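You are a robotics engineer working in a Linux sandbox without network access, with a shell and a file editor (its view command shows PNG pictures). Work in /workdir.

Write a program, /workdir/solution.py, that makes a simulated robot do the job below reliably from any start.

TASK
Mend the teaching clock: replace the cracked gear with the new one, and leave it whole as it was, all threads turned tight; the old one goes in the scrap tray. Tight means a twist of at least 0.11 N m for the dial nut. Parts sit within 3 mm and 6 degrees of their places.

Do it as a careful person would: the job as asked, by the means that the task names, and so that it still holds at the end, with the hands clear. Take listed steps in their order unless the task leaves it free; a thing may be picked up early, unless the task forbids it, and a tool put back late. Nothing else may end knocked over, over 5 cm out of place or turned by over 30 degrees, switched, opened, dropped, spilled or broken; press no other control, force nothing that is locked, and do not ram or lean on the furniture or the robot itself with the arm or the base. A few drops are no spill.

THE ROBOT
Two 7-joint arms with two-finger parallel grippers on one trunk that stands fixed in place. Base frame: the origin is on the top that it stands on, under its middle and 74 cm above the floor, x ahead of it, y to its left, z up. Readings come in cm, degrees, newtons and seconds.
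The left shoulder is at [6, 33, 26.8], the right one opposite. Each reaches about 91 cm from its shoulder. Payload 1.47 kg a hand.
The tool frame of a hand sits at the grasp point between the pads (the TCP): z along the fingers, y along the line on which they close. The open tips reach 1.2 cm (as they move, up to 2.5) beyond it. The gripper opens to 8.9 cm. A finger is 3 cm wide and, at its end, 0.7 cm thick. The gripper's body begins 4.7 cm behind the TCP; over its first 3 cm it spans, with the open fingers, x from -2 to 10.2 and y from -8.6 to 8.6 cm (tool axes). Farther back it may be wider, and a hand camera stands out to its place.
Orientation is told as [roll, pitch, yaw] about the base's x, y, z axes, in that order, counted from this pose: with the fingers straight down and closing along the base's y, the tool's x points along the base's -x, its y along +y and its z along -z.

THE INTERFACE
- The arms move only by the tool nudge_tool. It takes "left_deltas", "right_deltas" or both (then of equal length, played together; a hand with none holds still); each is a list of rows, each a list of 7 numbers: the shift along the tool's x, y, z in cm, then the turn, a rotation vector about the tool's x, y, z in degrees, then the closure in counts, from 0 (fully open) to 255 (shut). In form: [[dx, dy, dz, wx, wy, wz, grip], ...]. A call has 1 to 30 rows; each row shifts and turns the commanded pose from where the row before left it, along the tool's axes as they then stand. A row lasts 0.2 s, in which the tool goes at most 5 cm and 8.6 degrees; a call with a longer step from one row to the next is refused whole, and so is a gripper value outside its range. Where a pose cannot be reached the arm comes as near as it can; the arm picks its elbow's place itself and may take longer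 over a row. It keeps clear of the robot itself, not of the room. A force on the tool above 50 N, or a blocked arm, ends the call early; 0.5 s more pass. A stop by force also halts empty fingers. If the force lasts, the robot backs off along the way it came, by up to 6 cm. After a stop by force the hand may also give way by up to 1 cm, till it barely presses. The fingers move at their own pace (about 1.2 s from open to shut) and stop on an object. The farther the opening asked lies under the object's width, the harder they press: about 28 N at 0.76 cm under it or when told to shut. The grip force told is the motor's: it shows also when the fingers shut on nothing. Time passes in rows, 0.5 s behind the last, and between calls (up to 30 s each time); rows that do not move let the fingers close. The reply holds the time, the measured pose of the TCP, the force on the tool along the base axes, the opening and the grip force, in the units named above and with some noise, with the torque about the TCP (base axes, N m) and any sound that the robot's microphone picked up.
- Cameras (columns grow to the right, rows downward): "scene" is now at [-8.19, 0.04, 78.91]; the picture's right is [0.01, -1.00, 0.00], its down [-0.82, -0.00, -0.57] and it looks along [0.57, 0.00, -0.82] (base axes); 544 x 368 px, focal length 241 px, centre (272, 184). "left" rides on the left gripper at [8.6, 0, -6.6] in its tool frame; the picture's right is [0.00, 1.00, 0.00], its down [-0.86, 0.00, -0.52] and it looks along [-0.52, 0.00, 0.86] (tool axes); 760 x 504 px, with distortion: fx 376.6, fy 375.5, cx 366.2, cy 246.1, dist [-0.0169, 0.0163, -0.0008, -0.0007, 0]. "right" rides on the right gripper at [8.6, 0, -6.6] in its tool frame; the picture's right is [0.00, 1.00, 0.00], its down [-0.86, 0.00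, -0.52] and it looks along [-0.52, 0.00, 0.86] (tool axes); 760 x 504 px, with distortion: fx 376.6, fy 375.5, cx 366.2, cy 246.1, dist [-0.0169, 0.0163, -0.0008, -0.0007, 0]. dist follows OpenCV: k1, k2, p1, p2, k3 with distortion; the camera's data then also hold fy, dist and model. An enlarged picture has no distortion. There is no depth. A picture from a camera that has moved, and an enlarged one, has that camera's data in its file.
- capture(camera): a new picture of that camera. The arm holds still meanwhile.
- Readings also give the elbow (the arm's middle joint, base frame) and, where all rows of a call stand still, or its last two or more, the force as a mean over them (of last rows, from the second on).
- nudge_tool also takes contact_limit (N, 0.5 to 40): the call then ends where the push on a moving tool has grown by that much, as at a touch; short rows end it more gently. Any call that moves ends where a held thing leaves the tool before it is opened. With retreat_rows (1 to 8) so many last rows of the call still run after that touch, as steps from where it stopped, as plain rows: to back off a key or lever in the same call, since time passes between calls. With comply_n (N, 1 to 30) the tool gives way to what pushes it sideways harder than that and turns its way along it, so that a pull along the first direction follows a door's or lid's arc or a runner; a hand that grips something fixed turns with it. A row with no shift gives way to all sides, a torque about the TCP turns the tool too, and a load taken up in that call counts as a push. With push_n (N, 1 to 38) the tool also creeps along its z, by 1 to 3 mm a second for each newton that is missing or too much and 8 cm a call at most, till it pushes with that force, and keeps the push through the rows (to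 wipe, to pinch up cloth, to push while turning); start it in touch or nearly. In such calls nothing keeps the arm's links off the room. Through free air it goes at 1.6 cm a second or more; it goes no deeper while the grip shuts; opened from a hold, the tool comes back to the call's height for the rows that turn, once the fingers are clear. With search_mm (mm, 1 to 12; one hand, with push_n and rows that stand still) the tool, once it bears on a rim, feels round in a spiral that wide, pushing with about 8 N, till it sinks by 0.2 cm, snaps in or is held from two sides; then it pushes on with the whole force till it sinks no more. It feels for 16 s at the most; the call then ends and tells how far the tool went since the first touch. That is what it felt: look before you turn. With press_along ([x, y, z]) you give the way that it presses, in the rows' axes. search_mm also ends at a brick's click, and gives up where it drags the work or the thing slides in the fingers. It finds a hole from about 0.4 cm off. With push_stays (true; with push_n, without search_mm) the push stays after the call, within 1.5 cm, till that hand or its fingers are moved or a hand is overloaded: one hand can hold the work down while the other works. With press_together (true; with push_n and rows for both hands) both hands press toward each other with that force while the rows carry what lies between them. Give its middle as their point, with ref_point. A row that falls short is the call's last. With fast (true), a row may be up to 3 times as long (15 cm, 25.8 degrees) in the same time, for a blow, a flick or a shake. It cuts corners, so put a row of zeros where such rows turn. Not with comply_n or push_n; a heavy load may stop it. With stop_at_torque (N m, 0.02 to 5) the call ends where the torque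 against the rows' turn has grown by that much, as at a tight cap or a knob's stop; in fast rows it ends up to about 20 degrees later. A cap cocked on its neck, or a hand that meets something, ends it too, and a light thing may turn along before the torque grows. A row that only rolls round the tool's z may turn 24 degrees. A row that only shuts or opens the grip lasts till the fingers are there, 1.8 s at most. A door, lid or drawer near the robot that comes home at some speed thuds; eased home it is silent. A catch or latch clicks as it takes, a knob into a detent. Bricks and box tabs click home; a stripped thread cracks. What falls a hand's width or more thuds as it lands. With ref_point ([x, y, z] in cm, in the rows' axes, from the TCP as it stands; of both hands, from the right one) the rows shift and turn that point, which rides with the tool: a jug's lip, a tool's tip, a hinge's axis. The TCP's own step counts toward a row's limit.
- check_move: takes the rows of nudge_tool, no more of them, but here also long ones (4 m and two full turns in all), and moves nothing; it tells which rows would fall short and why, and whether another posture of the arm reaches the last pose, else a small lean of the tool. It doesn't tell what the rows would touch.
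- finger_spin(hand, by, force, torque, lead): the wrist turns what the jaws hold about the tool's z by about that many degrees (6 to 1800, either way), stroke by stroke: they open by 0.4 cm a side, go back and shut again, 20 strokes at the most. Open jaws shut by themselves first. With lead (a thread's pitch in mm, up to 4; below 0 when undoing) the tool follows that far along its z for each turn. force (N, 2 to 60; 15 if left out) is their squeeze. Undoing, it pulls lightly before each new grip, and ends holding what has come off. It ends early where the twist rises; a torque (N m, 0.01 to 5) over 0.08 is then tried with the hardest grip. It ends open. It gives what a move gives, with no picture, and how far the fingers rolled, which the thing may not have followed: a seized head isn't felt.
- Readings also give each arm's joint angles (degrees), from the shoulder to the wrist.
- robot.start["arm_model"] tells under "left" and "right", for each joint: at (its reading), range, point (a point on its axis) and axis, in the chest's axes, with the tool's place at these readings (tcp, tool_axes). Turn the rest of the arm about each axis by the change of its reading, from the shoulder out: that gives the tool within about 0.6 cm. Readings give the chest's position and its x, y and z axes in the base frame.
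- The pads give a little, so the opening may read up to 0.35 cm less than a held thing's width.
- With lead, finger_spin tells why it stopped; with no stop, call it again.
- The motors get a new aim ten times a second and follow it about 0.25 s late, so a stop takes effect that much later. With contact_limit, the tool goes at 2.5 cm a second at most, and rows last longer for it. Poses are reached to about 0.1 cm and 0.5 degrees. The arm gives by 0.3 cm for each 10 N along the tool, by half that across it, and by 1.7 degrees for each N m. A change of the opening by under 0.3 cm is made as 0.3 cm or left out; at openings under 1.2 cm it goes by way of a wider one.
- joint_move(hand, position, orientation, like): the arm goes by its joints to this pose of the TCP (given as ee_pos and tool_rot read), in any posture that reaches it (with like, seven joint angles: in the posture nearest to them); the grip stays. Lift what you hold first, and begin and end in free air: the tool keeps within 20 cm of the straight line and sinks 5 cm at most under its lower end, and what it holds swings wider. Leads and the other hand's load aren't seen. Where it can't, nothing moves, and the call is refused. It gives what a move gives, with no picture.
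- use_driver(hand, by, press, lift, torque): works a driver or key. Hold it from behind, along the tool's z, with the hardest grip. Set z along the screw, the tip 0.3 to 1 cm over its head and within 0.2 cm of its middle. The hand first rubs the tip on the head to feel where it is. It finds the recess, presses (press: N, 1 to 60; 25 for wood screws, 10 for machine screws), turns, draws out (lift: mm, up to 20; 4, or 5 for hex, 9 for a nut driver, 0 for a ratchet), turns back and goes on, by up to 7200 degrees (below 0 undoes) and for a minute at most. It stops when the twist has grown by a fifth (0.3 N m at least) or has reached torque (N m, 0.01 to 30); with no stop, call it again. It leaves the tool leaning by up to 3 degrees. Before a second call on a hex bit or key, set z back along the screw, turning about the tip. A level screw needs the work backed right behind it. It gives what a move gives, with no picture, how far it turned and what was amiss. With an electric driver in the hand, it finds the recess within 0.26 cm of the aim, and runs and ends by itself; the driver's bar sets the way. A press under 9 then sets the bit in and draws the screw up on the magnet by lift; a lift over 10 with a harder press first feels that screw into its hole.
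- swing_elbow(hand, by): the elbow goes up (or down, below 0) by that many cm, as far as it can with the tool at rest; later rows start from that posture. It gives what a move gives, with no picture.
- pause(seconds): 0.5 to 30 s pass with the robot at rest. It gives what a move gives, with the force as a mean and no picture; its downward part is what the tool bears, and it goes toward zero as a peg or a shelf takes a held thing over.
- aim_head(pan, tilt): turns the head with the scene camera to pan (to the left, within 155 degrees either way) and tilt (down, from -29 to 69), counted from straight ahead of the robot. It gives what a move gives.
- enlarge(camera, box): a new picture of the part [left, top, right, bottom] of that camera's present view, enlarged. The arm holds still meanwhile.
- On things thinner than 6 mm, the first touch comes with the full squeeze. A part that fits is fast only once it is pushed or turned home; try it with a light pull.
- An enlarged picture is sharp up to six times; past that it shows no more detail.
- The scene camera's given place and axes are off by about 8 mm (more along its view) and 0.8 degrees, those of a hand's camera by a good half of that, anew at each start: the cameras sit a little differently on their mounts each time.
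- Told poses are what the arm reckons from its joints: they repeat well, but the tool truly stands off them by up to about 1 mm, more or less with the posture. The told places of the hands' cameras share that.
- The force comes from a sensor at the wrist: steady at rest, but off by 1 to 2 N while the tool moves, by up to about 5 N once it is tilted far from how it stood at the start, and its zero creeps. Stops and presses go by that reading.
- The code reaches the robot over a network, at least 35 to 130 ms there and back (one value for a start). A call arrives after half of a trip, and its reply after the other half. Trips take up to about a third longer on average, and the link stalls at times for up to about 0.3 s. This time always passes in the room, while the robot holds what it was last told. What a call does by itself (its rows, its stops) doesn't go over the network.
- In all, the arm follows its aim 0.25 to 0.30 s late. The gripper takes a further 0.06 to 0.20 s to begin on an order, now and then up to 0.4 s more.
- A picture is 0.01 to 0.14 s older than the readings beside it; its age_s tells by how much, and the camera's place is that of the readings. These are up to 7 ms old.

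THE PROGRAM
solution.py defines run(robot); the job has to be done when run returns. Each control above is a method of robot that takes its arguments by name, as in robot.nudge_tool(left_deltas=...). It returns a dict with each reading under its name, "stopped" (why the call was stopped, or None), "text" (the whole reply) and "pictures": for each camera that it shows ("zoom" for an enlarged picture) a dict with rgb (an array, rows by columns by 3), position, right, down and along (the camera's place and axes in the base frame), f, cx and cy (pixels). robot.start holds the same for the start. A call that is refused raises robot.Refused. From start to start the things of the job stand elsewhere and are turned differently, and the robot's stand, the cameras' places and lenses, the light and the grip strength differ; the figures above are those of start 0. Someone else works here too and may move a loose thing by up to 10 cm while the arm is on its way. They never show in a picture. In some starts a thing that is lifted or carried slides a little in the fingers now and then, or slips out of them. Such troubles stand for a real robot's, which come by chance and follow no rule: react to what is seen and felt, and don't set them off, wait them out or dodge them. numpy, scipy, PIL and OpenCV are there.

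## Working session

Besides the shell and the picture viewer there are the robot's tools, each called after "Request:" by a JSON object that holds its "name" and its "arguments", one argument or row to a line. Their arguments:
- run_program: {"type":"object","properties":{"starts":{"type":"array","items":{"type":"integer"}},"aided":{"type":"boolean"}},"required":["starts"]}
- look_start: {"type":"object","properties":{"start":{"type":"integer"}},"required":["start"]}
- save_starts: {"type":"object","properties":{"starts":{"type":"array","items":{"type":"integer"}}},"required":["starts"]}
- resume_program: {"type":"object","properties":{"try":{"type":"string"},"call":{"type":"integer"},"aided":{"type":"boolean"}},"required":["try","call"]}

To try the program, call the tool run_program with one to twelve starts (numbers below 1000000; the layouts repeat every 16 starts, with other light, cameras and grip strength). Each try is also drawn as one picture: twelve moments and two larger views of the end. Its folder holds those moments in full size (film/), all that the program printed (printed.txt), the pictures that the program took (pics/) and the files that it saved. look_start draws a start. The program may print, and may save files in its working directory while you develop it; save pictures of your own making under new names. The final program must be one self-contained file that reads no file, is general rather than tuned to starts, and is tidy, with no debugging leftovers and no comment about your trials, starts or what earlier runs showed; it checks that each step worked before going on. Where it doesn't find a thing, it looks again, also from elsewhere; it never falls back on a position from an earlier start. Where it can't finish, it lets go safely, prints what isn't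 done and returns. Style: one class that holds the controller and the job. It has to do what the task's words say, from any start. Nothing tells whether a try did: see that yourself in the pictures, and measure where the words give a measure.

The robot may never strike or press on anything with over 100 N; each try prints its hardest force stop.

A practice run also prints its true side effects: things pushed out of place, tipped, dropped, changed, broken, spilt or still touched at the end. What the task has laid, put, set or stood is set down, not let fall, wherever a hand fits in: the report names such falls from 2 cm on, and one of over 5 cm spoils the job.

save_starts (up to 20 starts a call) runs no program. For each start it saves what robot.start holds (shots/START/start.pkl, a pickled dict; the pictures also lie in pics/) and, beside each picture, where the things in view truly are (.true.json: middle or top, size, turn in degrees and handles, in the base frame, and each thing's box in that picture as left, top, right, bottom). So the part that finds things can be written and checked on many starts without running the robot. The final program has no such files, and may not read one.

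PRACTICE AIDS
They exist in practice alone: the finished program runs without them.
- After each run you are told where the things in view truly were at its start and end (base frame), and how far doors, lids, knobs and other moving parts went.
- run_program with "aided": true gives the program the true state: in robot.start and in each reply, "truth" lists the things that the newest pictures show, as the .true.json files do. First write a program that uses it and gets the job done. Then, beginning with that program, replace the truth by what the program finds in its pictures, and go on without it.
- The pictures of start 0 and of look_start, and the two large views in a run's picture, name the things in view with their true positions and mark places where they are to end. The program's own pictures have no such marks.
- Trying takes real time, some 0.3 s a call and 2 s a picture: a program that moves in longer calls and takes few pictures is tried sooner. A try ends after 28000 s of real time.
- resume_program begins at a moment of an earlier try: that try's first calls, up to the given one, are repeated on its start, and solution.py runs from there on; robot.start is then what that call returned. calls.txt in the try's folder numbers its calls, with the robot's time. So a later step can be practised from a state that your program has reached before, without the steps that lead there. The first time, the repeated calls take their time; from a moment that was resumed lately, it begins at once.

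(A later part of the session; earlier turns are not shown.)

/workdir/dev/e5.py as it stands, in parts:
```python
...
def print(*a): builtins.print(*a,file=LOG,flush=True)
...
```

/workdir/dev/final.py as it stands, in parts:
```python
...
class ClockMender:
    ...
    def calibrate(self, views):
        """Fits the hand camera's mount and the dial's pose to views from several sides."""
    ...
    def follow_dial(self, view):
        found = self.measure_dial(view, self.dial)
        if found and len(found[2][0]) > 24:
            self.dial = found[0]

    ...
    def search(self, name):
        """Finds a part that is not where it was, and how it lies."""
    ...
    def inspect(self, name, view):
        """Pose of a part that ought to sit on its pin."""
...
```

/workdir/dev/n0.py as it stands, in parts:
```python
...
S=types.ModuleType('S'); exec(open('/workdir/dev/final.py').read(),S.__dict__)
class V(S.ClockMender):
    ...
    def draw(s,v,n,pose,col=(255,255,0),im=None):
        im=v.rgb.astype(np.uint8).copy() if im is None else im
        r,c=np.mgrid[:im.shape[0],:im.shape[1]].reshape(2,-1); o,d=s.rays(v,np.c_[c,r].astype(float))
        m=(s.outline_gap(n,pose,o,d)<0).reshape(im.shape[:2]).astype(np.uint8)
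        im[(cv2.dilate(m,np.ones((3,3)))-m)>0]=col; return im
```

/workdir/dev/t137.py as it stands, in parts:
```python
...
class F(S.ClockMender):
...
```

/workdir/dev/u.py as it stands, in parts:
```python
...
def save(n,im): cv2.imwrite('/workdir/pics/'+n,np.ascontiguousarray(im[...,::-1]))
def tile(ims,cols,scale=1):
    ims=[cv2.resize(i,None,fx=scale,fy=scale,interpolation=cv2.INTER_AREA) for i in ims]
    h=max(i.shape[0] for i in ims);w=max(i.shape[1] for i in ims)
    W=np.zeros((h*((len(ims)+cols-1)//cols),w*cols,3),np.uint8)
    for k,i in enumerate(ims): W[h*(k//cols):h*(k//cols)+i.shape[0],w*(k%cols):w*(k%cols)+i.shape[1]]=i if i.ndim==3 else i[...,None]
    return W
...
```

View /workdir/pics/c.png

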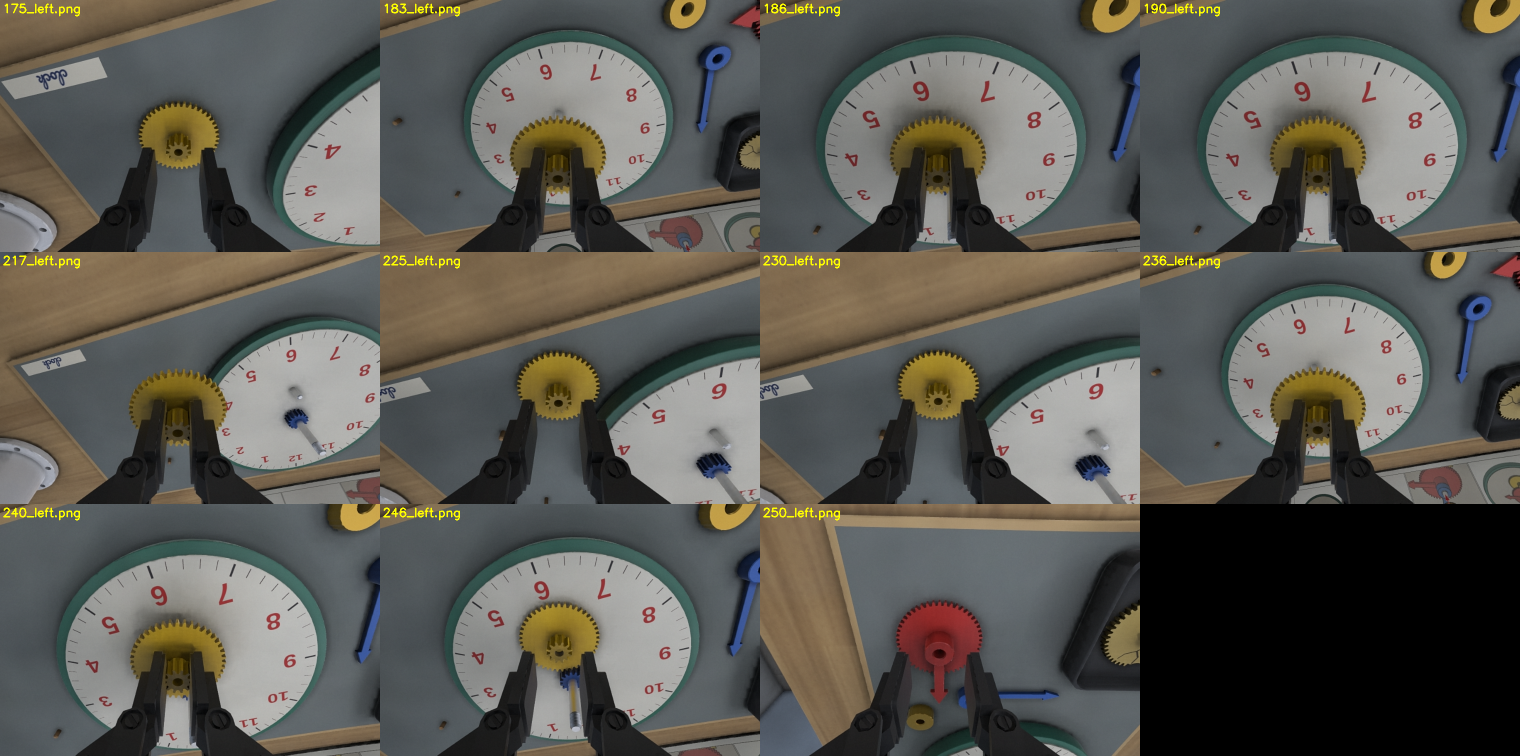

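```bash
cd /workdir; grep -n "def slide_on" -A32 dev/final_039.py; cat src/z_dev.py; grep -n "slide_on" -A22 runs/046_start41/log.txt | cut -c1-210 | head -90
```

```text
1345:    def slide_on(self, name):
1346-        """Slides the held gear or hand down its pin onto its seat."""
1347-        part, (place, upright) = PARTS[name], self.seat(name)
1348-        position, axes = self.holding_pose((place, upright), self.hold)
1349-        if not self.reaches((position, axes)):
1350-            return False
1351-        self.travel((np.r_[position[:2], TRAVEL_Z], axes))
1352-        on_pin = False
1353-        for attempt in range(7):
1354-            if not on_pin and not self.line_up(upright):
1355-                return False
1356-            self.shift(UP * (place[2] - 0.3 - self.held_pose()[0][2]), 0.16, contact_limit=4)
1357-            if self.held_pose()[0][2] < place[2] + 0.25:
1358-                return True
1359-            if attempt > 0:
1360-                self.play([np.zeros(6)] * 3, push_n=7, search_mm=3)
1361-            on_pin = self.held_pose()[0][2] < part.pin - 0.45
1362-            if not on_pin:
1363-                self.shift(UP * 0.45)
1364-        return False
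1365-
1366-    def regrip_nut(self, roll, height):
1367-        """Opens the fingers, rolls the wrist back and grips the nut anew, the tips at that height."""
1368-        self.held = None
1369-        self.jaws(4.0)
1370-        self.stroke(roll - self.roll_of(self.tool()))
1371-        self.move(self.rolled(self.on_clock(0, 0, height + TIP), roll))
1372-        if abs(self.jaws(0) - PARTS[NUT].grips[0].width) > 0.35:
1373-            raise Slipped("the nut is not on the arbor")
1374-
1375-    def nut_is_free(self):
1376-        """Pulls lightly at the gripped nut."""
1377-        start = self.tool()[0][2]


# ---- development tracing (not part of the final program)
import pickle as _pickle, time as _time, traceback as _tb, functools as _ft
_LOG = open("log.txt", "w"); _STATES = {}; _VIEWS = []; _DEPTH = [0]; _N = [0]
def _fmt(m, x):
    if isinstance(x, tuple) and len(x) == 2 and isinstance(x[1], np.ndarray) and x[1].shape == (3, 3) and np.linalg.norm(x[0]) < 6: return "hold" + str(np.round(x[0], 2)) + str(np.round(Rotation.from_matrix(x[1]).as_euler("xyz", degrees=True)))
    if isinstance(x, tuple) and len(x) == 2 and isinstance(x[1], np.ndarray) and x[1].shape == (3, 3):
        if m.dial is None: return str(np.round(x[0], 2))
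        e = Rotation.from_matrix(m.turn(-UP * m.dial[2]) @ x[1]).as_euler("xyz", degrees=True)
        return "<%.2f %.2f %.2f|%.1f %.1f %.1f>" % (*m.in_clock(x[0]), *e)
    if isinstance(x, (tuple, list)): return "(" + ",".join(_fmt(m, y) for y in x[:4]) + ")"
    if isinstance(x, np.ndarray): return str(np.round(x, 2)) if x.size < 7 else "arr"
    if isinstance(x, (float, np.floating)): return "%.2f" % x
    if isinstance(x, SimpleNamespace) and hasattr(x, "grip"): return "grasp(r%d w%.1f %s c%.0f o%.1f %s)" % (x.grip.roll, x.grip.width, x.grip.spot, x.cost, x.opening, _fmt(m, x.hold))
    if isinstance(x, SimpleNamespace): return "v%s" % getattr(x, "n", "")
    return str(x)
def _say(*a): print(" " * _DEPTH[0], *a, sep="", file=_LOG, flush=True)
def _trace(name, big):
    f = getattr(ClockMender, name)
    @_ft.wraps(f)
    def g(m, *a, **k):
        head = "%s(%s)" % (name, ",".join(_fmt(m, x) for x in a))
        if name in ("put_away", "put_on", "note_loss"): _STATES[_N[0]] = _pickle.dumps({a: b for a, b in m.__dict__.items() if a not in ("robot", "state", "taken") and not callable(b)})
        if big: _say("> t=%.0f #%d " % (m.state["t"], _N[0]), head); _DEPTH[0] += 1
        try: r = f(m, *a, **k)
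        except Exception as e:
            if big: _DEPTH[0] -= 1
            _say("! ", name, " ", repr(e)); raise
        if big: _DEPTH[0] -= 1
        extra = ""
        if name == "check_hold": extra = " hold %s %s at %s" % (np.round(m.hold[0], 2), np.round(Rotation.from_matrix(m.hold[1] @ np.diag([1., -1, -1])).as_rotvec(degrees=True), 1), _fmt(m, m.held_pose()))
        if name in ("follow_dial", "calibrate"): extra = " dial %s" % np.round(m.dial, 2) + (" mount %s" % np.round(m.mount, 2) if name == "calibrate" else "")
        if name == "tighten": extra = " twist %.3f" % m.twist
        if name == "check_clock": extra = " misfits %s" % m.misfits
        if r is not None or extra: _say("= ", name if big else head, " ", _fmt(m, r), extra)
        return r
    setattr(ClockMender, name, g)
for _n in "clear_leaflet grip_leaflet carry_leaflet return_leaflet find_clock choose_arm survey search locate approach close_on lift lower park scrap check_clock line_up slide_on unscrew screw_on tighten put_away put_on note_loss note_block withdraw turn_over tip_over push_clear true_up offer pinch take_back".split():
    if hasattr(ClockMender, _n): _trace(_n, True)
for _n in "fallen_leaflet holding_place calibrate find_tray follow_dial look_for any_pose check_hold free_place nut_is_free".split(): _trace(_n, False)
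_call = ClockMender.call
def _traced_call(m, control, **k):
    _N[0] += 1
    try: r = _call(m, control, **k)
    except m.robot.Refused as e: _say("! #%d refused %s %s: %s" % (_N[0], control, {a: np.round(b, 1).tolist() for a, b in k.items() if a in ("position", "orientation", "like")}, e)); raise
    h = m.hand
    for line in r["text"].split("\n"):
        if "out of reach" in line or "short" in line: _say("? ", line[:260])
    if control not in ("capture", "enlarge", "check_move"):
        rows = k.get(h + "_deltas", []); opts = {a: b for a, b in k.items() if "deltas" not in a and a not in ("position", "orientation", "like", "hand")}
        snd = r["text"].split("sound")[-1][:60].replace("\n", " ") if "sound" in r["text"] else ""
        _say(". #%d t=%.1f n%d %s %s roll %.0f F%s Mz %.2f op %.2f q%s %s %s" % (_N[0], r["t"], len(rows), "".join("%s=%s" % (a[:4], b) for a, b in opts.items()), _fmt(m, m.tool()), m.roll_of(m.tool()),
             m.reading("wrist_force"), m.reading("moment")[2], m.reading("opening"), h[0] + ",".join("%.0f" % q for q in m.reading("joint angles")), ("STOP " + r["stopped"].split("): ")[-1][:38]) if r["stopped"] else "", snd))
    return r
ClockMender.call = _traced_call
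_view_of = ClockMender.view_of
def _traced_view(m, picture, on_hand):
    v = _view_of(m, picture, on_hand); v.n = len(_VIEWS)
    _VIEWS.append(dict(picture=picture, on_hand=on_hand, tool=v.tool, opening=v.opening, dial=m.dial, mount=m.mount, white=m.white, held=m.held, hold=m.hold, truth=m.state.get("truth"), call=_N[0], hand=m.hand))
    return v
ClockMender.view_of = _traced_view
def run(robot):
    t0 = _time.time()
    try: (globals().get("dev_main") or (lambda r: ClockMender(r).mend()))(robot)
    except Exception: _say(_tb.format_exc()); print(_tb.format_exc()[-600:])
    _say("wall %.0f" % (_time.time() - t0)); _pickle.dump(_VIEWS, open("log.pkl", "wb")); _pickle.dump(_STATES, open("states.pkl", "wb"))
232: > t=288 #172 slide_on(new gear)
233-  . #173 t=290.0 n7  <-0.43 -3.44 13.16|-179.8 -19.9 -60.3> roll 19 F[0.1, 0.4, -0.1] Mz -0.04 op 1.59 ql44,21,-10,113,-7,28,26  
234-  > t=290 #173 line_up(arr)
235-   = check_hold() (v28,True) hold [-0.36 -0.03  3.65] [ 10.2 -16.6 -59.4] at <0.05 -4.21 9.60|-0.7 -1.3 -0.2>
236-   = follow_dial(v28) None dial [54.42  2.65 45.67]
237-   . #176 t=291.0 n1  <-0.36 -3.57 12.93|179.2 -18.7 -59.6> roll 19 F[0.3, 0.2, -0.2] Mz -0.04 op 1.59 ql43,22,-9,112,-5,29,25  
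238-   . #177 t=292.0 n2  <-0.42 -3.40 8.19|179.3 -18.7 -59.6> roll 19 F[0.2, 0.4, -0.2] Mz -0.03 op 1.59 ql42,27,-9,114,-5,22,26  
239-   = check_hold() (v30,True) hold [-0.4  -0.02  3.64] [ 10.  -15.9 -59.4] at <-0.04 -4.09 4.62|-0.6 -0.4 0.2>
240-   = follow_dial(v30) None dial [54.38  2.64 45.67]
241-   . #180 t=293.0 n1  <-0.39 -3.59 8.30|179.6 -18.0 -60.3> roll 18 F[0.5, 0.4, -0.2] Mz -0.05 op 1.59 ql42,27,-8,113,-5,24,25  
242-   . #181 t=293.8 n1  <-0.33 -3.49 8.25|179.1 -18.2 -59.5> roll 19 F[0.3, 0.1, -0.2] Mz -0.03 op 1.59 ql42,27,-8,113,-5,23,25  
243-   . #182 t=294.6 n1  <-0.36 -3.56 8.22|179.5 -17.5 -60.2> roll 18 F[-0.1, 0.3, 0.0] Mz -0.03 op 1.59 ql42,27,-8,112,-5,24,24  
244-  = line_up True
245-  . #183 t=296.2 n14 cont=4 <-0.34 -3.60 7.78|179.5 -17.5 -60.2> roll 18 F[0.1, 0.5, 0.0] Mz -0.03 op 1.59 ql42,28,-8,112,-5,24,24 STOP the force on the tool changed by as mu 
246-  . #184 t=296.9 n1  <-0.35 -3.56 8.24|179.5 -17.5 -60.2> roll 18 F[0.3, 0.4, -0.4] Mz -0.03 op 1.59 ql42,27,-8,112,-5,24,24  
247-  > t=297 #184 line_up(arr)
248-   = check_hold() (v32,True) hold [-0.39 -0.04  3.63] [ 10.5 -16.6 -59.3] at <0.02 -4.19 4.66|1.2 0.3 -0.3>
249-   = follow_dial(v32) None dial [54.38  2.65 45.67]
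250-   . #187 t=298.0 n1  <-0.36 -3.47 8.30|179.0 -19.1 -59.5> roll 19 F[0.1, 0.6, -0.4] Mz -0.04 op 1.59 ql42,27,-9,114,-5,22,26  
251-   . #188 t=298.8 n1  <-0.46 -3.56 8.17|178.9 -18.5 -60.0> roll 19 F[0.0, 0.4, -0.4] Mz -0.04 op 1.59 ql42,27,-8,113,-5,22,25  
252-   . #189 t=299.5 n1  <-0.33 -3.46 8.24|179.5 -18.9 -59.7> roll 19 F[0.1, 0.4, -0.5] Mz -0.03 op 1.59 ql43,27,-9,114,-6,22,26  
253-   . #190 t=300.3 n1  <-0.41 -3.58 8.21|178.9 -18.5 -60.0> roll 19 F[0.4, 0.2, -0.6] Mz -0.03 op 1.59 ql42,27,-8,113,-5,22,25  
254-   . #191 t=301.0 n1  <-0.33 -3.50 8.24|179.0 -19.0 -59.6> roll 19 F[0.3, 0.5, -0.5] Mz -0.05 op 1.59 ql42,27,-9,114,-5,22,26  
--
259: = slide_on True
260- . #195 t=316.1 n1  <-0.48 -3.51 6.30|-179.8 -20.2 -60.6> roll 18 F[0.4, 0.4, -0.3] Mz -0.04 op 2.92 ql44,29,-10,115,-7,18,28  
261- . #196 t=317.0 n2  <-1.00 -2.59 8.94|-179.8 -20.3 -60.7> roll 19 F[0.3, 0.2, -0.2] Mz -0.02 op 2.92 ql45,24,-11,117,-8,20,28  
262- > t=317 #196 check_clock()
263-  = follow_dial(v34) None dial [54.41  2.65 45.68]
264-  = look_for(new gear,v34,<0.00 -4.20 2.80|0.0 0.0 0.0>,(0.04,0.04,0.40,1.50)) (<-0.04 -4.23 2.62|-0.2 0.4 1.5>,0.99)
265- = check_clock None misfits set()
266- > t=317 #197 true_up(new gear)
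267-> t=317 #197 put_on(hour hand)
268- > t=317 #197 approach(hour hand,<0.00 0.00 3.82|0.0 0.0 0.0>)
269-  . #198 t=318.2 n2  <-0.96 -2.66 13.26|-179.9 -20.2 -60.6> roll 19 F[0.4, 0.5, -0.4] Mz -0.05 op 3.59 ql45,20,-11,116,-8,26,27  
270-  . #199 t=320.9 n10  <21.29 10.39 13.17|180.0 -1.1 0.3> roll 54 F[0.5, 0.5, -0.2] Mz 0.00 op 3.59 ql27,25,-22,103,10,54,48  
271-  . #200 t=324.1 n13 cont=6 <21.25 10.46 6.94|-179.7 -0.9 0.6> roll 54 F[0.6, 0.6, -0.1] Mz 0.00 op 3.59 ql26,30,-20,105,12,46,46  
272-  = look_for(hour hand,v35,<21.41 10.41 0.82|0.2 -1.0 0.6>,(0.60,0.60,0.04,2)) (<21.43 10.40 0.83|-0.1 -1.2 0.4>,0.98)
273- = approach grasp(r0 w2.2 (0, 0, 0.75) c0 o3.6 hold[0.  0.  3.3][180.   0.   0.])
274- > t=324 #201 close_on(hour hand,grasp(r0 w2.2 (0, 0, 0.75) c0 o3.6 hold[0.  0.  3.3][180.   0.   0.]))
275-  . #202 t=325.0 n1  <21.37 10.37 6.59|180.0 -1.2 0.6> roll 54 F[0.0, 0.5, 0.2] Mz 0.00 op 3.59 ql26,31,-20,106,13,45,46  
276-  . #203 t=327.0 n7 cont=5 <21.30 10.50 4.11|-179.9 -1.2 0.6> roll 54 F[0.2, 0.4, -0.5] Mz -0.01 op 3.59 ql25,33,-19,106,14,42,46  
277-  . #204 t=328.4 n1  <21.31 10.49 4.12|-179.9 -1.2 0.6> roll 54 F[0.2, 0.3, -0.1] Mz -0.01 op 2.19 ql25,33,-19,106,14,42,46  
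278- = close_on True
279- > t=328 #204 lift()
280-  . #205 t=329.7 n4 cont=7 <21.30 10.50 5.35|-179.9 -1.2 0.6> roll 54 F[0.2, 0.6, -0.5] Mz 0.00 op 2.19 ql26,32,-19,106,13,44,46  
281-  . #206 t=330.9 n3  <21.28 10.49 13.11|-179.9 -1.2 0.6> roll 54 F[0.5, 0.4, -0.6] Mz 0.00 op 2.19 ql27,24,-21,103,9,54,48  
282: > t=331 #206 slide_on(hour hand)
283-  . #207 t=333.0 n8  <0.01 0.05 13.26|179.9 0.2 -0.1> roll 78 F[0.4, 0.7, -0.4] Mz 0.00 op 2.19 ql46,26,-16,100,9,55,72  
284-  > t=333 #207 line_up(arr)
285-   = check_hold() (v36,True) hold [-0.05  0.07  3.31] [ 0.2 -1.3  0.4] at <-0.04 -0.03 9.95|0.1 1.5 -0.4>
286-   = follow_dial(v36) None dial [54.39  2.59 45.56]
287-   . #210 t=334.1 n1  <-0.11 0.11 12.92|180.0 -1.5 0.3> roll 78 F[-0.1, 0.7, -0.5] Mz 0.00 op 2.19 ql47,25,-17,101,7,54,74  
288-   . #211 t=334.8 n1  <-0.02 0.07 11.89|179.9 -1.5 0.2> roll 78 F[0.6, 0.2, -0.3] Mz 0.00 op 2.19 ql47,26,-16,102,7,53,74  
289-   = check_hold() (v38,True) hold [0.02 0.04 3.31] [-0.1 -0.8  0.4] at <0.08 0.03 8.58|-0.2 -0.7 -0.2>
290-   = follow_dial(v38) None dial [54.41  2.63 45.64]
291-  = line_up True
292-  . #214 t=341.1 n30 cont=4 <-0.05 0.01 7.89|179.7 -1.1 0.2> roll 78 F[-0.7, 0.1, -0.4] Mz 0.00 op 2.19 ql46,30,-15,103,9,47,73 STOP the force on the tool changed by as mu 
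293-  . #215 t=343.1 n7 cont=4 <-0.07 0.01 7.16|179.7 -1.1 0.2> roll 78 F[-0.9, 0.2, 0.4] Mz -0.01 op 2.19 ql46,31,-15,104,9,46,72 STOP the force on the tool changed by as mu 
294: = slide_on True
295- . #216 t=344.3 n1  <-0.00 0.02 7.14|179.7 -1.1 0.2> roll 78 F[0.4, 0.3, 0.0] Mz 0.00 op 3.48 ql46,31,-15,104,9,46,72  
296- . #217 t=345.2 n2  <-0.03 0.03 9.96|179.6 -1.1 0.2> roll 78 F[0.6, 0.4, 0.2] Mz 0.00 op 3.48 ql46,28,-16,103,8,50,73  
297- > t=345 #217 check_clock()
298-  = follow_dial(v40) None dial [54.44  2.66 45.65]
299-  = look_for(new gear,v40,<0.00 -4.20 2.80|0.0 0.0 0.0>,(0.04,0.04,0.40,1.50)) (<0.00 -4.24 2.93|3.0 -2.3 3.9>,0.98)
300-  = look_for(hour hand,v40,<0.00 0.00 3.82|0.0 0.0 -0.0>,(0.04,0.04,0.40,1.50)) (<-0.02 -0.01 3.77|0.2 -0.8 -0.4>,0.95)
301- = check_clock None misfits set()
302- > t=345 #218 true_up(hour hand)
303-> t=345 #218 put_on(minute hand)
304- > t=345 #218 approach(minute hand,<0.00 0.00 5.98|0.0 0.0 90.0>)
305-  . #219 t=346.7 n2  <-0.11 0.04 13.20|179.6 -1.1 0.2> roll 78 F[0.5, 0.3, -0.3] Mz 0.00 op 3.48 ql46,25,-16,101,7,54,74  
306-  . #220 t=349.4 n11  <16.01 2.11 13.18|-179.1 -0.6 -89.9> roll -28 F[0.2, 0.0, 0.3] Mz 0.00 op 3.48 ql19,31,-3,91,1,57,-28  
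307-  . #221 t=352.8 n14 cont=6 <16.16 2.19 6.43|-179.4 -0.9 -89.6> roll -27 F[0.3, 0.3, -0.4] Mz 0.00 op 3.48 ql18,36,-2,94,2,48,-28  
308-  = look_for(minute hand,v41,<16.14 2.04 0.81|-0.7 0.8 90.2>,(0.60,0.60,0.04,2)) (<16.06 2.03 0.83|-0.2 0.5 90.2>,0.94)
309- = approach grasp(r0 w2.2 (0, 0, 0.25) c4 o3.6 hold[0.  0.  2.8][180.   0. 180.])
310- > t=353 #222 close_on(minute hand,grasp(r0 w2.2 (0, 0, 0.25) c4 o3.6 hold[0.  0.  2.8][180.   0. 180.]))
311-  . #223 t=353.7 n1  <16.02 2.11 6.16|-179.8 -0.6 -89.6> roll -27 F[0.6, 0.3, 0.2] Mz -0.01 op 3.48 ql18,37,-2,94,2,49,-28  
312-  . #224 t=355.6 n7 cont=5 <16.07 2.07 3.52|-179.8 -0.5 -89.6> roll -27 F[0.4, 0.6, 0.0] Mz 0.00 op 3.48 ql18,40,-2,94,2,46,-28  
313-  . #225 t=357.0 n1  <16.09 2.06 3.57|-179.8 -0.6 -89.6> roll -27 F[0.8, 0.6, 0.4] Mz -0.01 op 2.19 ql18,40,-2,94,2,46,-28  
314- = close_on True
315- > t=357 #225 lift()
316-  . #226 t=358.1 n3 cont=7 <16.05 2.08 4.79|-179.8 -0.5 -89.6> roll -27 F[0.3, 0.2, -0.4] Mz -0.01 op 2.19 ql18,38,-2,94,2,47,-28  
--
318: > t=360 #227 slide_on(minute hand)
319-  . #228 t=361.2 n6  <0.01 0.12 13.11|-179.9 0.1 -90.1> roll -12 F[0.6, 0.9, 0.0] Mz 0.00 op 2.19 ql32,25,0,100,-0,55,-12  
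320-  > t=361 #228 line_up(arr)
321-   = check_hold() (v42,True) hold [-0.08  0.01  2.86] [-8.000e-01 -1.000e-01  1.794e+02] at <0.01 0.21 10.25|-0.2 -0.6 90.5>
322-   = follow_dial(v42) None dial [54.39  2.62 45.63]
323-   . #231 t=362.8 n1  <-0.03 -0.10 12.81|-180.0 -0.6 -90.7> roll -13 F[0.0, 0.3, -0.1] Mz 0.00 op 2.19 ql32,25,0,101,-0,54,-13  
324-   . #232 t=363.5 n1  <0.06 -0.02 11.38|-179.9 -0.5 -90.7> roll -13 F[0.2, 0.6, 0.1] Mz 0.00 op 2.19 ql32,26,0,102,-0,52,-13  
```

```bash
cd /workdir; cat > dev/stalls.py <<'E'
# every slide_on of the traced runs: heights of the part after each push and spiral
import glob,re,sys,collections
seat={'new gear':(2.8,4.4),'hour hand':(3.82,8.3),'minute hand':(5.98,8.3)}
rows=[]
for f in sorted(glob.glob('/workdir/runs/*/log.txt')):
    run=f.split('/')[-2]
    if int(run[:3])<int(sys.argv[1]): continue
    L=open(f).read().split('\n'); i=0
    while i<len(L):
        m=re.search(r'> t=.* slide_on\((.*)\)',L[i])
        if m:
            name=m.group(1); ev=[]; off=None; tz=None; t=None; lean=''; dials=[]; tool=None
            for j in range(i+1,len(L)):
                l=L[j]
                if '= slide_on' in l or '! slide_on' in l: break
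                c=re.search(r'check_hold.* at <(\S+) (\S+) (\S+)\|',l)
                if c and tz is not None: off=tz-float(c.group(3))
                d=re.search(r'follow_dial.*dial \[(.*)\]',l)
                if d: dials.append([float(x) for x in d.group(1).split()])
                c=re.search(r'\. #\d+ t=(\S+) n(\d+) (.*?) ?<(\S+) (\S+) (\S+)\|(\S+) (\S+) (\S+)>',l)
                if c:
                    tz=float(c.group(6)); dt=float(c.group(1))-(t or float(c.group(1))); t=float(c.group(1)); lean=c.group(8)
                    if 'sear' in c.group(3): ev.append('S%.2f(%.0fs)'%(tz-off,dt))
                    elif 'cont' in c.group(3) and off: ev.append('p%.2f'%(tz-off))
                    elif c.group(3).strip() and off: ev.append('?%s%.2f'%(c.group(3)[:6],tz-off))
            for l in L[j:j+8]:
                d=re.search(r'follow_dial.*dial \[(.*)\]',l)
                if d: dials.append([float(x) for x in d.group(1).split()]); break
            dd=[round(a-b,2) for a,b in zip(dials[-1],dials[0])] if dials else None
            rows.append((name,run,lean,ev,L[j].strip()[-12:],dd)); i=j
        i+=1
for name in seat:
    R=[r for r in rows if r[0]==name]
    print('==',name,len(R),collections.Counter(sum(e[0]=='S' for e in r[3]) for r in R))
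    for r in R:
        if any(e[0]=='S' for e in r[3]): print(' ',r[1],'lean',r[2],' '.join(r[3]),r[4][-5:],r[5])
E
python dev/stalls.py 34 | cut -c1-220
```

```text
== new gear 73 Counter({0: 45, 1: 19, 2: 8, 5: 1})
  035_start105 lean -17.4 p4.21 p4.23 S2.78(9s) p2.78  True [-0.03, -0.01, 0.01]
  035_start93 lean -6.1 p4.27 p4.26 S2.85(3s) p2.84  True [0.0, 0.0, -0.01]
  035_start94 lean -15.2 p3.56 p3.56 S3.54(11s) p3.53 S3.46(9s) p3.47 S3.45(9s) p3.44 S3.40(9s) p3.41 S2.74(8s) p2.74  True [-0.04, 0.07, -0.12]
  035_start95 lean -10.8 p4.28 p4.25 S3.52(4s) p3.52 S2.84(7s) p2.84  True [0.0, 0.01, 0.03]
  035_start96 lean -1.4 p3.82 p3.81 S2.79(8s) p2.79  True [-0.02, -0.02, -0.05]
  036_start112 lean -12.4 p4.23 p4.28 S3.46(2s) p3.46 p3.47 p3.42 p3.46 S2.84(6s) p2.84  True [0.04, -0.03, -0.02]
  036_start113 lean -11.2 p4.15 p4.28 S3.50(5s) p3.51 p3.54 p3.54 p3.52 S2.77(11s) p2.77  True [-0.01, 0.05, 0.0]
  036_start123 lean -11.6 p4.22 p4.26 S3.49(2s) p3.49 p3.49 p3.51 p3.51 S2.80(9s) p2.80  True [0.02, -0.01, 0.0]
  036_start94 lean -9.8 p4.29 p4.25 S3.53(7s) p3.54 p3.52 p3.50 p3.55 S2.82(8s) p2.81  True [0.03, 0.02, 0.04]
  038_start125 lean -4.9 p4.20 p4.22 S2.80(4s) p2.80  True [0.01, 0.01, 0.05]
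  038_start129 lean -11.8 p4.25 p4.28 S3.45(2s) p3.44 p3.47 p3.50 p3.50 S2.82(8s) p2.82  True [0.01, 0.0, 0.03]
  044_start169 lean -18.8 p4.13 p3.70 S2.72(6s) p2.72  True [-0.01, -0.02, 0.03]
  044_start185 lean -17.8 p4.23 p4.18 S2.75(7s) p2.75  True [0.02, -0.02, 0.0]
  044_start187 lean -12.2 p4.25 p3.79 S2.80(3s) p2.80  True [0.0, 0.01, 0.0]
  044_start217 lean -12.6 p4.21 p3.73 S2.75(11s) p2.75  True [0.02, 0.07, 0.04]
  045_start145 lean -11.6 p4.29 p3.83 S2.83(10s) p2.83  True [-0.01, 0.0, 0.03]
  045_start146 lean -1.6 p3.78 p3.77 S3.43(7s) p3.40 S2.70(4s) p2.70  True [0.01, 0.01, 0.0]
  045_start147 lean -1.8 p4.11 p4.13 S2.69(8s) p2.69  True [-0.01, -0.02, -0.04]
  045_start149 lean -6.5 p3.89 p3.85 S2.82(3s) p2.82  True [0.0, 0.0, 0.03]
  045_start152 lean -1.8 p4.14 p4.18 S2.76(4s) p2.75  True [0.02, 0.03, 0.02]
  045_start153 lean -12.5 p4.23 p3.33 S2.81(17s) p2.81  True [-0.07, 0.04, -0.08]
  045_start158 lean -12.0 p3.81 p3.30 S2.81(7s) p2.81  True [-0.01, 0.02, 0.03]
  045_start159 lean -10.6 p4.26 p4.30 S3.67(3s) p3.67 S2.83(14s) p2.83  True [0.02, -0.02, 0.02]
  046_start155 lean -11.1 p4.27 p3.84 S2.85(3s) p2.85  True [-0.01, -0.02, -0.01]
  046_start169 lean -20.3 p4.21 p3.69 S2.71(12s) p2.71  True [-0.01, -0.04, 0.02]
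  046_start41 lean -20.3 p4.21 p3.23 S2.74(10s) p2.74  True [-0.01, 0.0, 0.01]
  046_start73 lean -18.6 p3.75 p3.25 S2.76(7s) p2.76  True [0.02, 0.01, 0.02]
  046_start9 lean -18.9 p4.23 p4.18 S2.74(10s) p2.74  True [0.04, -0.03, 0.02]
== hour hand 72 Counter({0: 70, 1: 2})
  044_start185 lean -1.7 p6.52 p4.25 S3.80(7s) p3.80  True [-0.02, 0.01, -0.01]
  045_start146 lean -2.3 p6.49 p4.85 S3.80(8s) p3.80  True [0.02, -0.01, 0.02]
== minute hand 72 Counter({1: 38, 0: 33, 6: 1})
  035_start104 lean -0.1 p8.03 p8.05 S5.90(4s) p5.90  True [0.03, 0.04, 0.02]
  035_start105 lean -0.8 p8.01 p8.07 S5.87(4s) p5.86  True [0.0, 0.0, 0.01]
  035_start107 lean -0.5 p7.96 p8.01 S5.84(4s) p5.84  True [0.05, 0.0, 0.03]
  035_start94 lean -5.2 p7.94 p7.94 S7.33(6s) p7.33 S7.21(5s) p7.21 S7.18(7s) p7.18 S7.12(8s) p7.12 S7.00(8s) p7.00 S6.64(12s) False [0.01, 0.01, 0.02]
  035_start94 lean -1.7 p7.85 p7.81 S5.53(7s) p5.61  True [0.01, 0.02, -0.02]
  035_start95 lean -1.1 p8.08 p8.03 S5.75(6s) p5.74  True [-0.01, -0.02, 0.0]
  035_start99 lean 0.1 p7.98 p7.97 S5.85(4s) p5.85  True [0.0, -0.02, 0.0]
  036_start104 lean -1.2 p8.04 p8.10 S5.90(4s) p5.91  True [0.0, 0.0, 0.04]
  036_start110 lean -0.2 p7.00 p7.00 S5.89(3s) p5.89  True [0.03, -0.01, -0.02]
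  036_start111 lean -1.1 p8.04 p8.06 S5.85(4s) p5.85  True [-0.02, 0.02, 0.04]
  036_start112 lean -1.9 p8.02 p8.08 S5.95(7s) p5.95  True [-0.01, 0.03, 0.01]
  036_start121 lean -0.8 p7.97 p7.93 S5.84(4s) p5.84  True [-0.02, -0.01, -0.01]
  036_start123 lean -0.5 p7.95 p6.99 S5.87(3s) p5.87  True [0.0, 0.02, -0.01]
  038_start120 lean -0.7 p8.02 p8.09 S5.92(4s) p5.92  True [0.02, -0.01, -0.01]
  038_start126 lean -0.9 p8.04 p8.03 S5.84(4s) p5.85  True [-0.02, 0.01, -0.02]
  038_start127 lean -0.9 p8.06 p8.05 S5.87(4s) p5.87  True [-0.03, 0.0, 0.0]
  038_start128 lean -0.8 p8.03 p8.05 S5.90(4s) p5.90  True [0.0, -0.02, 0.0]
  044_start137 lean -0.5 p7.99 p8.01 S5.81(4s) p5.81  True [0.04, 0.01, 0.04]
  044_start139 lean -0.3 p8.02 p8.03 S5.85(4s) p5.85  True [0.05, 0.05, 0.09]
  044_start155 lean 0.8 p8.04 p7.02 S5.90(3s) p5.90  True [0.04, 0.0, 0.0]
  044_start169 lean -0.4 p7.86 p8.05 S5.84(5s) p5.84  True [0.05, 0.06, 0.08]
  044_start171 lean -0.5 p7.98 p7.99 S5.88(4s) p5.88  True [-0.01, 0.0, 0.02]
  044_start185 lean -0.4 p8.04 p8.01 S5.91(4s) p5.91  True [0.01, 0.02, 0.05]
  044_start187 lean -0.4 p8.00 p7.98 S5.83(4s) p5.83  True [0.02, 0.04, 0.0]
  044_start201 lean -0.7 p8.08 p8.00 S5.92(4s) p5.92  True [0.01, -0.02, -0.01]
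  044_start217 lean -0.2 p7.97 p8.03 S5.83(4s) p5.83  True [-0.02, 0.02, -0.01]
  044_start219 lean -0.3 p8.05 p8.09 S5.90(4s) p5.90  True [0.0, 0.05, 0.05]
  045_start147 lean -0.8 p8.00 p8.00 S5.81(4s) p5.80  True [-0.01, 0.03, 0.0]
  045_start152 lean 0.1 p7.98 p8.05 S5.85(4s) p5.85  True [0.01, 0.01, 0.02]
  045_start158 lean 0.4 p8.00 p6.98 S5.81(10s) p5.80  True [-0.02, 0.02, 0.0]
  045_start159 lean -0.5 p7.99 p8.06 S5.88(4s) p5.88  True [-0.05, -0.01, 0.01]
  046_start139 lean -0.7 p7.95 p7.99 S5.79(4s) p5.79  True [0.02, 0.03, 0.0]
  046_start155 lean -1.0 p7.88 p8.02 S5.87(4s) p5.87  True [0.03, 0.01, 0.01]
  046_start171 lean 0.2 p8.01 p8.03 S5.88(4s) p5.88  True [0.03, -0.01, 0.0]
  046_start185 lean -1.4 p8.00 p8.01 S5.85(4s) p5.85  True [0.0, 0.0, -0.02]
  046_start41 lean -0.4 p8.02 p8.05 S5.89(4s) p5.89  True [0.03, 0.02, 0.03]
  046_start57 lean -0.4 p8.01 p8.02 S5.87(4s) p5.86  True [-0.03, -0.08, -0.06]
  046_start73 lean -0.3 p7.97 p7.03 S5.89(3s) p5.89  True [-0.01, -0.01, -0.01]
  046_start9 lean -0.9 p8.04 p8.03 S5.89(4s) p5.89  True [-0.04, 0.0, 0.0]
```

```bash
cd /workdir/dev; export OMP_NUM_THREADS=1; cat > t228.py <<'E'
from t137 import *
m=F('047_start228'); m.hand='right'
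print(m.calibrate([m.v(i,4) for i in (15,17,20,22)]),np.round(m.dial,2),np.round(m.mount,2))
m.stack=list(S.MENDED); m.poses={n:m.seat(n) for n in m.stack}; ims=[]
for i in (25,428,431,583):
    v=m.v(i,4.0); m.follow_dial(v); print(i,np.round(m.dial,2))
    for n in m.stack:
        p,k=m.inspect(n,v); print('   ',n,m.f(p),round(k,2))
    ims.append(m.draw(v,S.NUT,p)[200:360,290:450])
save('c.png',tile(ims,4,2.2))
E
python t228.py; cd ..; echo; grep -h -A6 "> t=.*check_clock" runs/04[456]*/log.txt | grep "look_for(dial nut" | sed 's/.*)) //' | awk -F'[ |,)]' '{print $3, $(NF-1)}' | sort -n | tr '\n' ';'
```

```text
True [ 51.91 -20.4    3.83] [-0.06  0.35  1.11 -0.16  0.38  0.24]
25 [ 51.96 -20.42   3.88]
    new gear <0.18 -4.30 4.31|1 1.4 5> 0.05
    hour hand <0.01 0.01 3.74|-2 2.7 -0> 0.96
    minute hand <0.02 0.01 5.87|-1 5.2 89> 0.58
    dial nut <-0.01 0.03 7.12|0 0.3 1> 0.92
428 [ 51.94 -20.51   3.65]
    new gear <-0.04 -4.19 2.82|2 -1.4 2> 0.86
    hour hand <0.00 -0.03 3.70|2 -0.4 1> 0.95
    minute hand <-0.00 -0.00 6.03|0 4.4 89> 0.89
    dial nut <0.04 -0.05 7.62|0 0.2 -1> 0.72
431 [ 51.99 -20.45   3.78]
    new gear <0.02 -4.23 2.62|-0 2.0 1> 0.99
    hour hand <0.03 0.04 3.77|-3 2.2 -1> 0.96
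    minute hand <0.02 0.01 5.82|-1 5.2 87> 0.62
    dial nut <-0.01 0.02 7.14|0 0.2 0> 0.93
583 [ 51.99 -20.53   3.59]
    new gear <-0.03 -4.19 2.87|2 -1.7 2> 0.89
    hour hand <0.00 -0.02 3.75|3 -1.2 1> 0.95
    minute hand <-0.01 0.00 6.05|-0 4.1 88> 0.89
    dial nut <0.03 0.01 7.22|0 -0.8 0> 0.83

7.10 0.91;7.12 0.92;7.14 0.92;7.14 0.94;7.15 0.93;7.15 0.93;7.15 0.93;7.16 0.93;7.17 0.79;7.17 0.91;7.17 0.93;7.18 0.93;7.19 0.93;7.19 0.93;7.19 0.93;7.20 0.92;7.20 0.93;7.21 0.83;7.21 0.84;7.21 0.93;7.21 0.94;7.21 0.94;7.22 0.79;7.22 0.82;7.25 0.94;
```

View /workdir/pics/c.png

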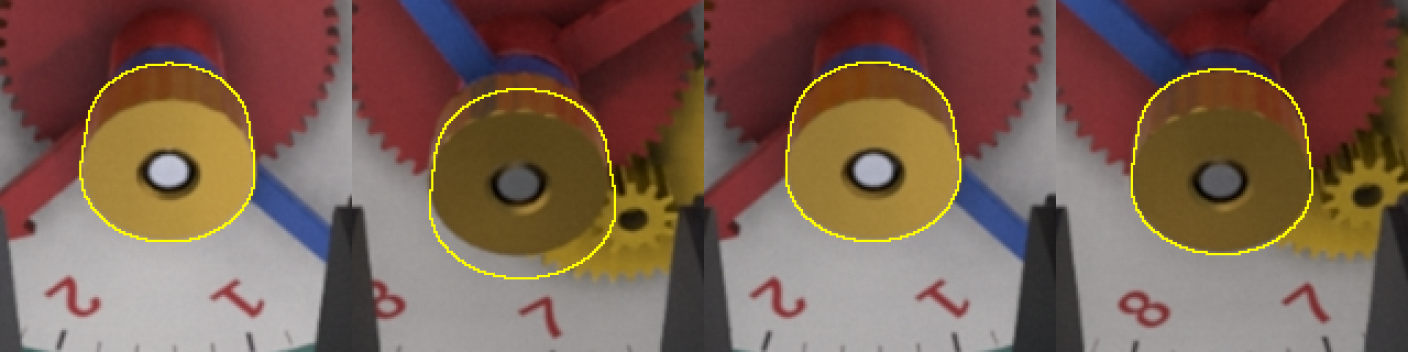

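```bash
cd /workdir; cp solution.py dev/final_047.py; cat dev/ed.py; cat build.sh; cat dev/xshove.py; python - <<'E'
import glob,re,numpy as np
o=[]
for f in sorted(glob.glob('/workdir/runs/04[456]*/log.txt')):
    t=open(f).read()
    a=re.findall(r'calibrate.*True dial \[(.*?)\]',t); b=re.findall(r'follow_dial.*dial \[(.*?)\]',t)
    if a and b:
        d=np.array(b[-1].split(),float)-np.array(a[-1].split(),float); o.append(round(float(np.hypot(*d[:2])),2))
print(sorted(o))
E
```

```text
def sub(f,a,b,end=None):
    f='/workdir/src/'+f; s=open(f).read(); assert s.count(a)==1,(f,a,s.count(a)); i=s.index(a)
    j=i+len(a) if end is None else s.index(end,i+1)
    open(f,'w').write(s[:i]+b+s[j:])

def rep(a, b):
    import glob
    f = [f for f in sorted(glob.glob('[a-f]*.py')) if a in open(f).read()][0]
    s = open(f).read(); assert s.count(a) == 1, (f, a); open(f, 'w').write(s.replace(a, b))
#!/bin/bash
cd /workdir/src
cat a_head.py a_head2.py b_vision.py c_find.py d_motion.py e_leaflet.py f_job.py > /workdir/dev/final.py
if [ "$1" = final ]; then cp /workdir/dev/final.py /workdir/solution.py; else cat /workdir/dev/final.py z_dev.py $1 > /workdir/solution.py; fi
python -m py_compile /workdir/solution.py && wc -l /workdir/dev/final.py

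# dev: before a part is fetched, push it somewhere (mostly against the dial) and forget that
def dev_main(robot):
    rng = np.random.default_rng(int(abs(np.sum(robot.start["left_ee_pos"]) + np.sum(robot.start["right_ee_pos"])) * 1000))
    done, put_on = set(), ClockMender.put_on
    def put_on2(m, name):
        if name not in done and name not in m.strays and name not in m.stack:
            done.add(name); pose = m.poses[name]; r = PARTS[name].discs[0][0]
            middle = pose[0] + UP * 0.3
            home = m.bearing(m.on_clock(0, 0, 0) - middle)
            for _ in range(60):
                way = m.turn(UP * (home + rng.uniform(-45, 45) if rng.random() < 0.7 else rng.uniform(0, 360)))[:, 0]
                obs = m.obstacles(name); far = np.arange(0, 9, 0.1)
                pts = [(middle, r)] + ([(middle + pose[1][:, 0] * x, 0.5) for x in (3, PARTS[name].pointer[3])] if PARTS[name].pointer else [])
                room = np.min([(np.linalg.norm((p + far[:, None] * way)[:, None, :2] - obs[:, :2], axis=2) - obs[:, 2]).min(1) - q for p, q in pts[:1]], 0)
                go = far[np.argmax(room < rng.uniform(0.05, 0.8))] if room.min() < 0.05 else 8
                end = m.in_clock(middle + way * go)
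                if go > 1.5 and (abs(end[:2]) < BOARD_HALF - r).all() and m.shove(name, middle, r, [(0, way)], go + 0.95):
                    _say("SHOVED ", name, " to ", np.round(end, 1)); m.strays.discard(name); break
        return put_on(m, name)
    ClockMender.put_on = put_on2
    ClockMender(robot).mend()
[0.01, 0.02, 0.02, 0.02, 0.03, 0.03, 0.03, 0.04, 0.04, 0.04, 0.04, 0.04, 0.04, 0.04, 0.04, 0.05, 0.05, 0.05, 0.05, 0.05, 0.05, 0.05, 0.05, 0.06, 0.06, 0.06, 0.07, 0.07, 0.07, 0.08, 0.08, 0.09, 0.09, 0.09, 0.09, 0.1]
```

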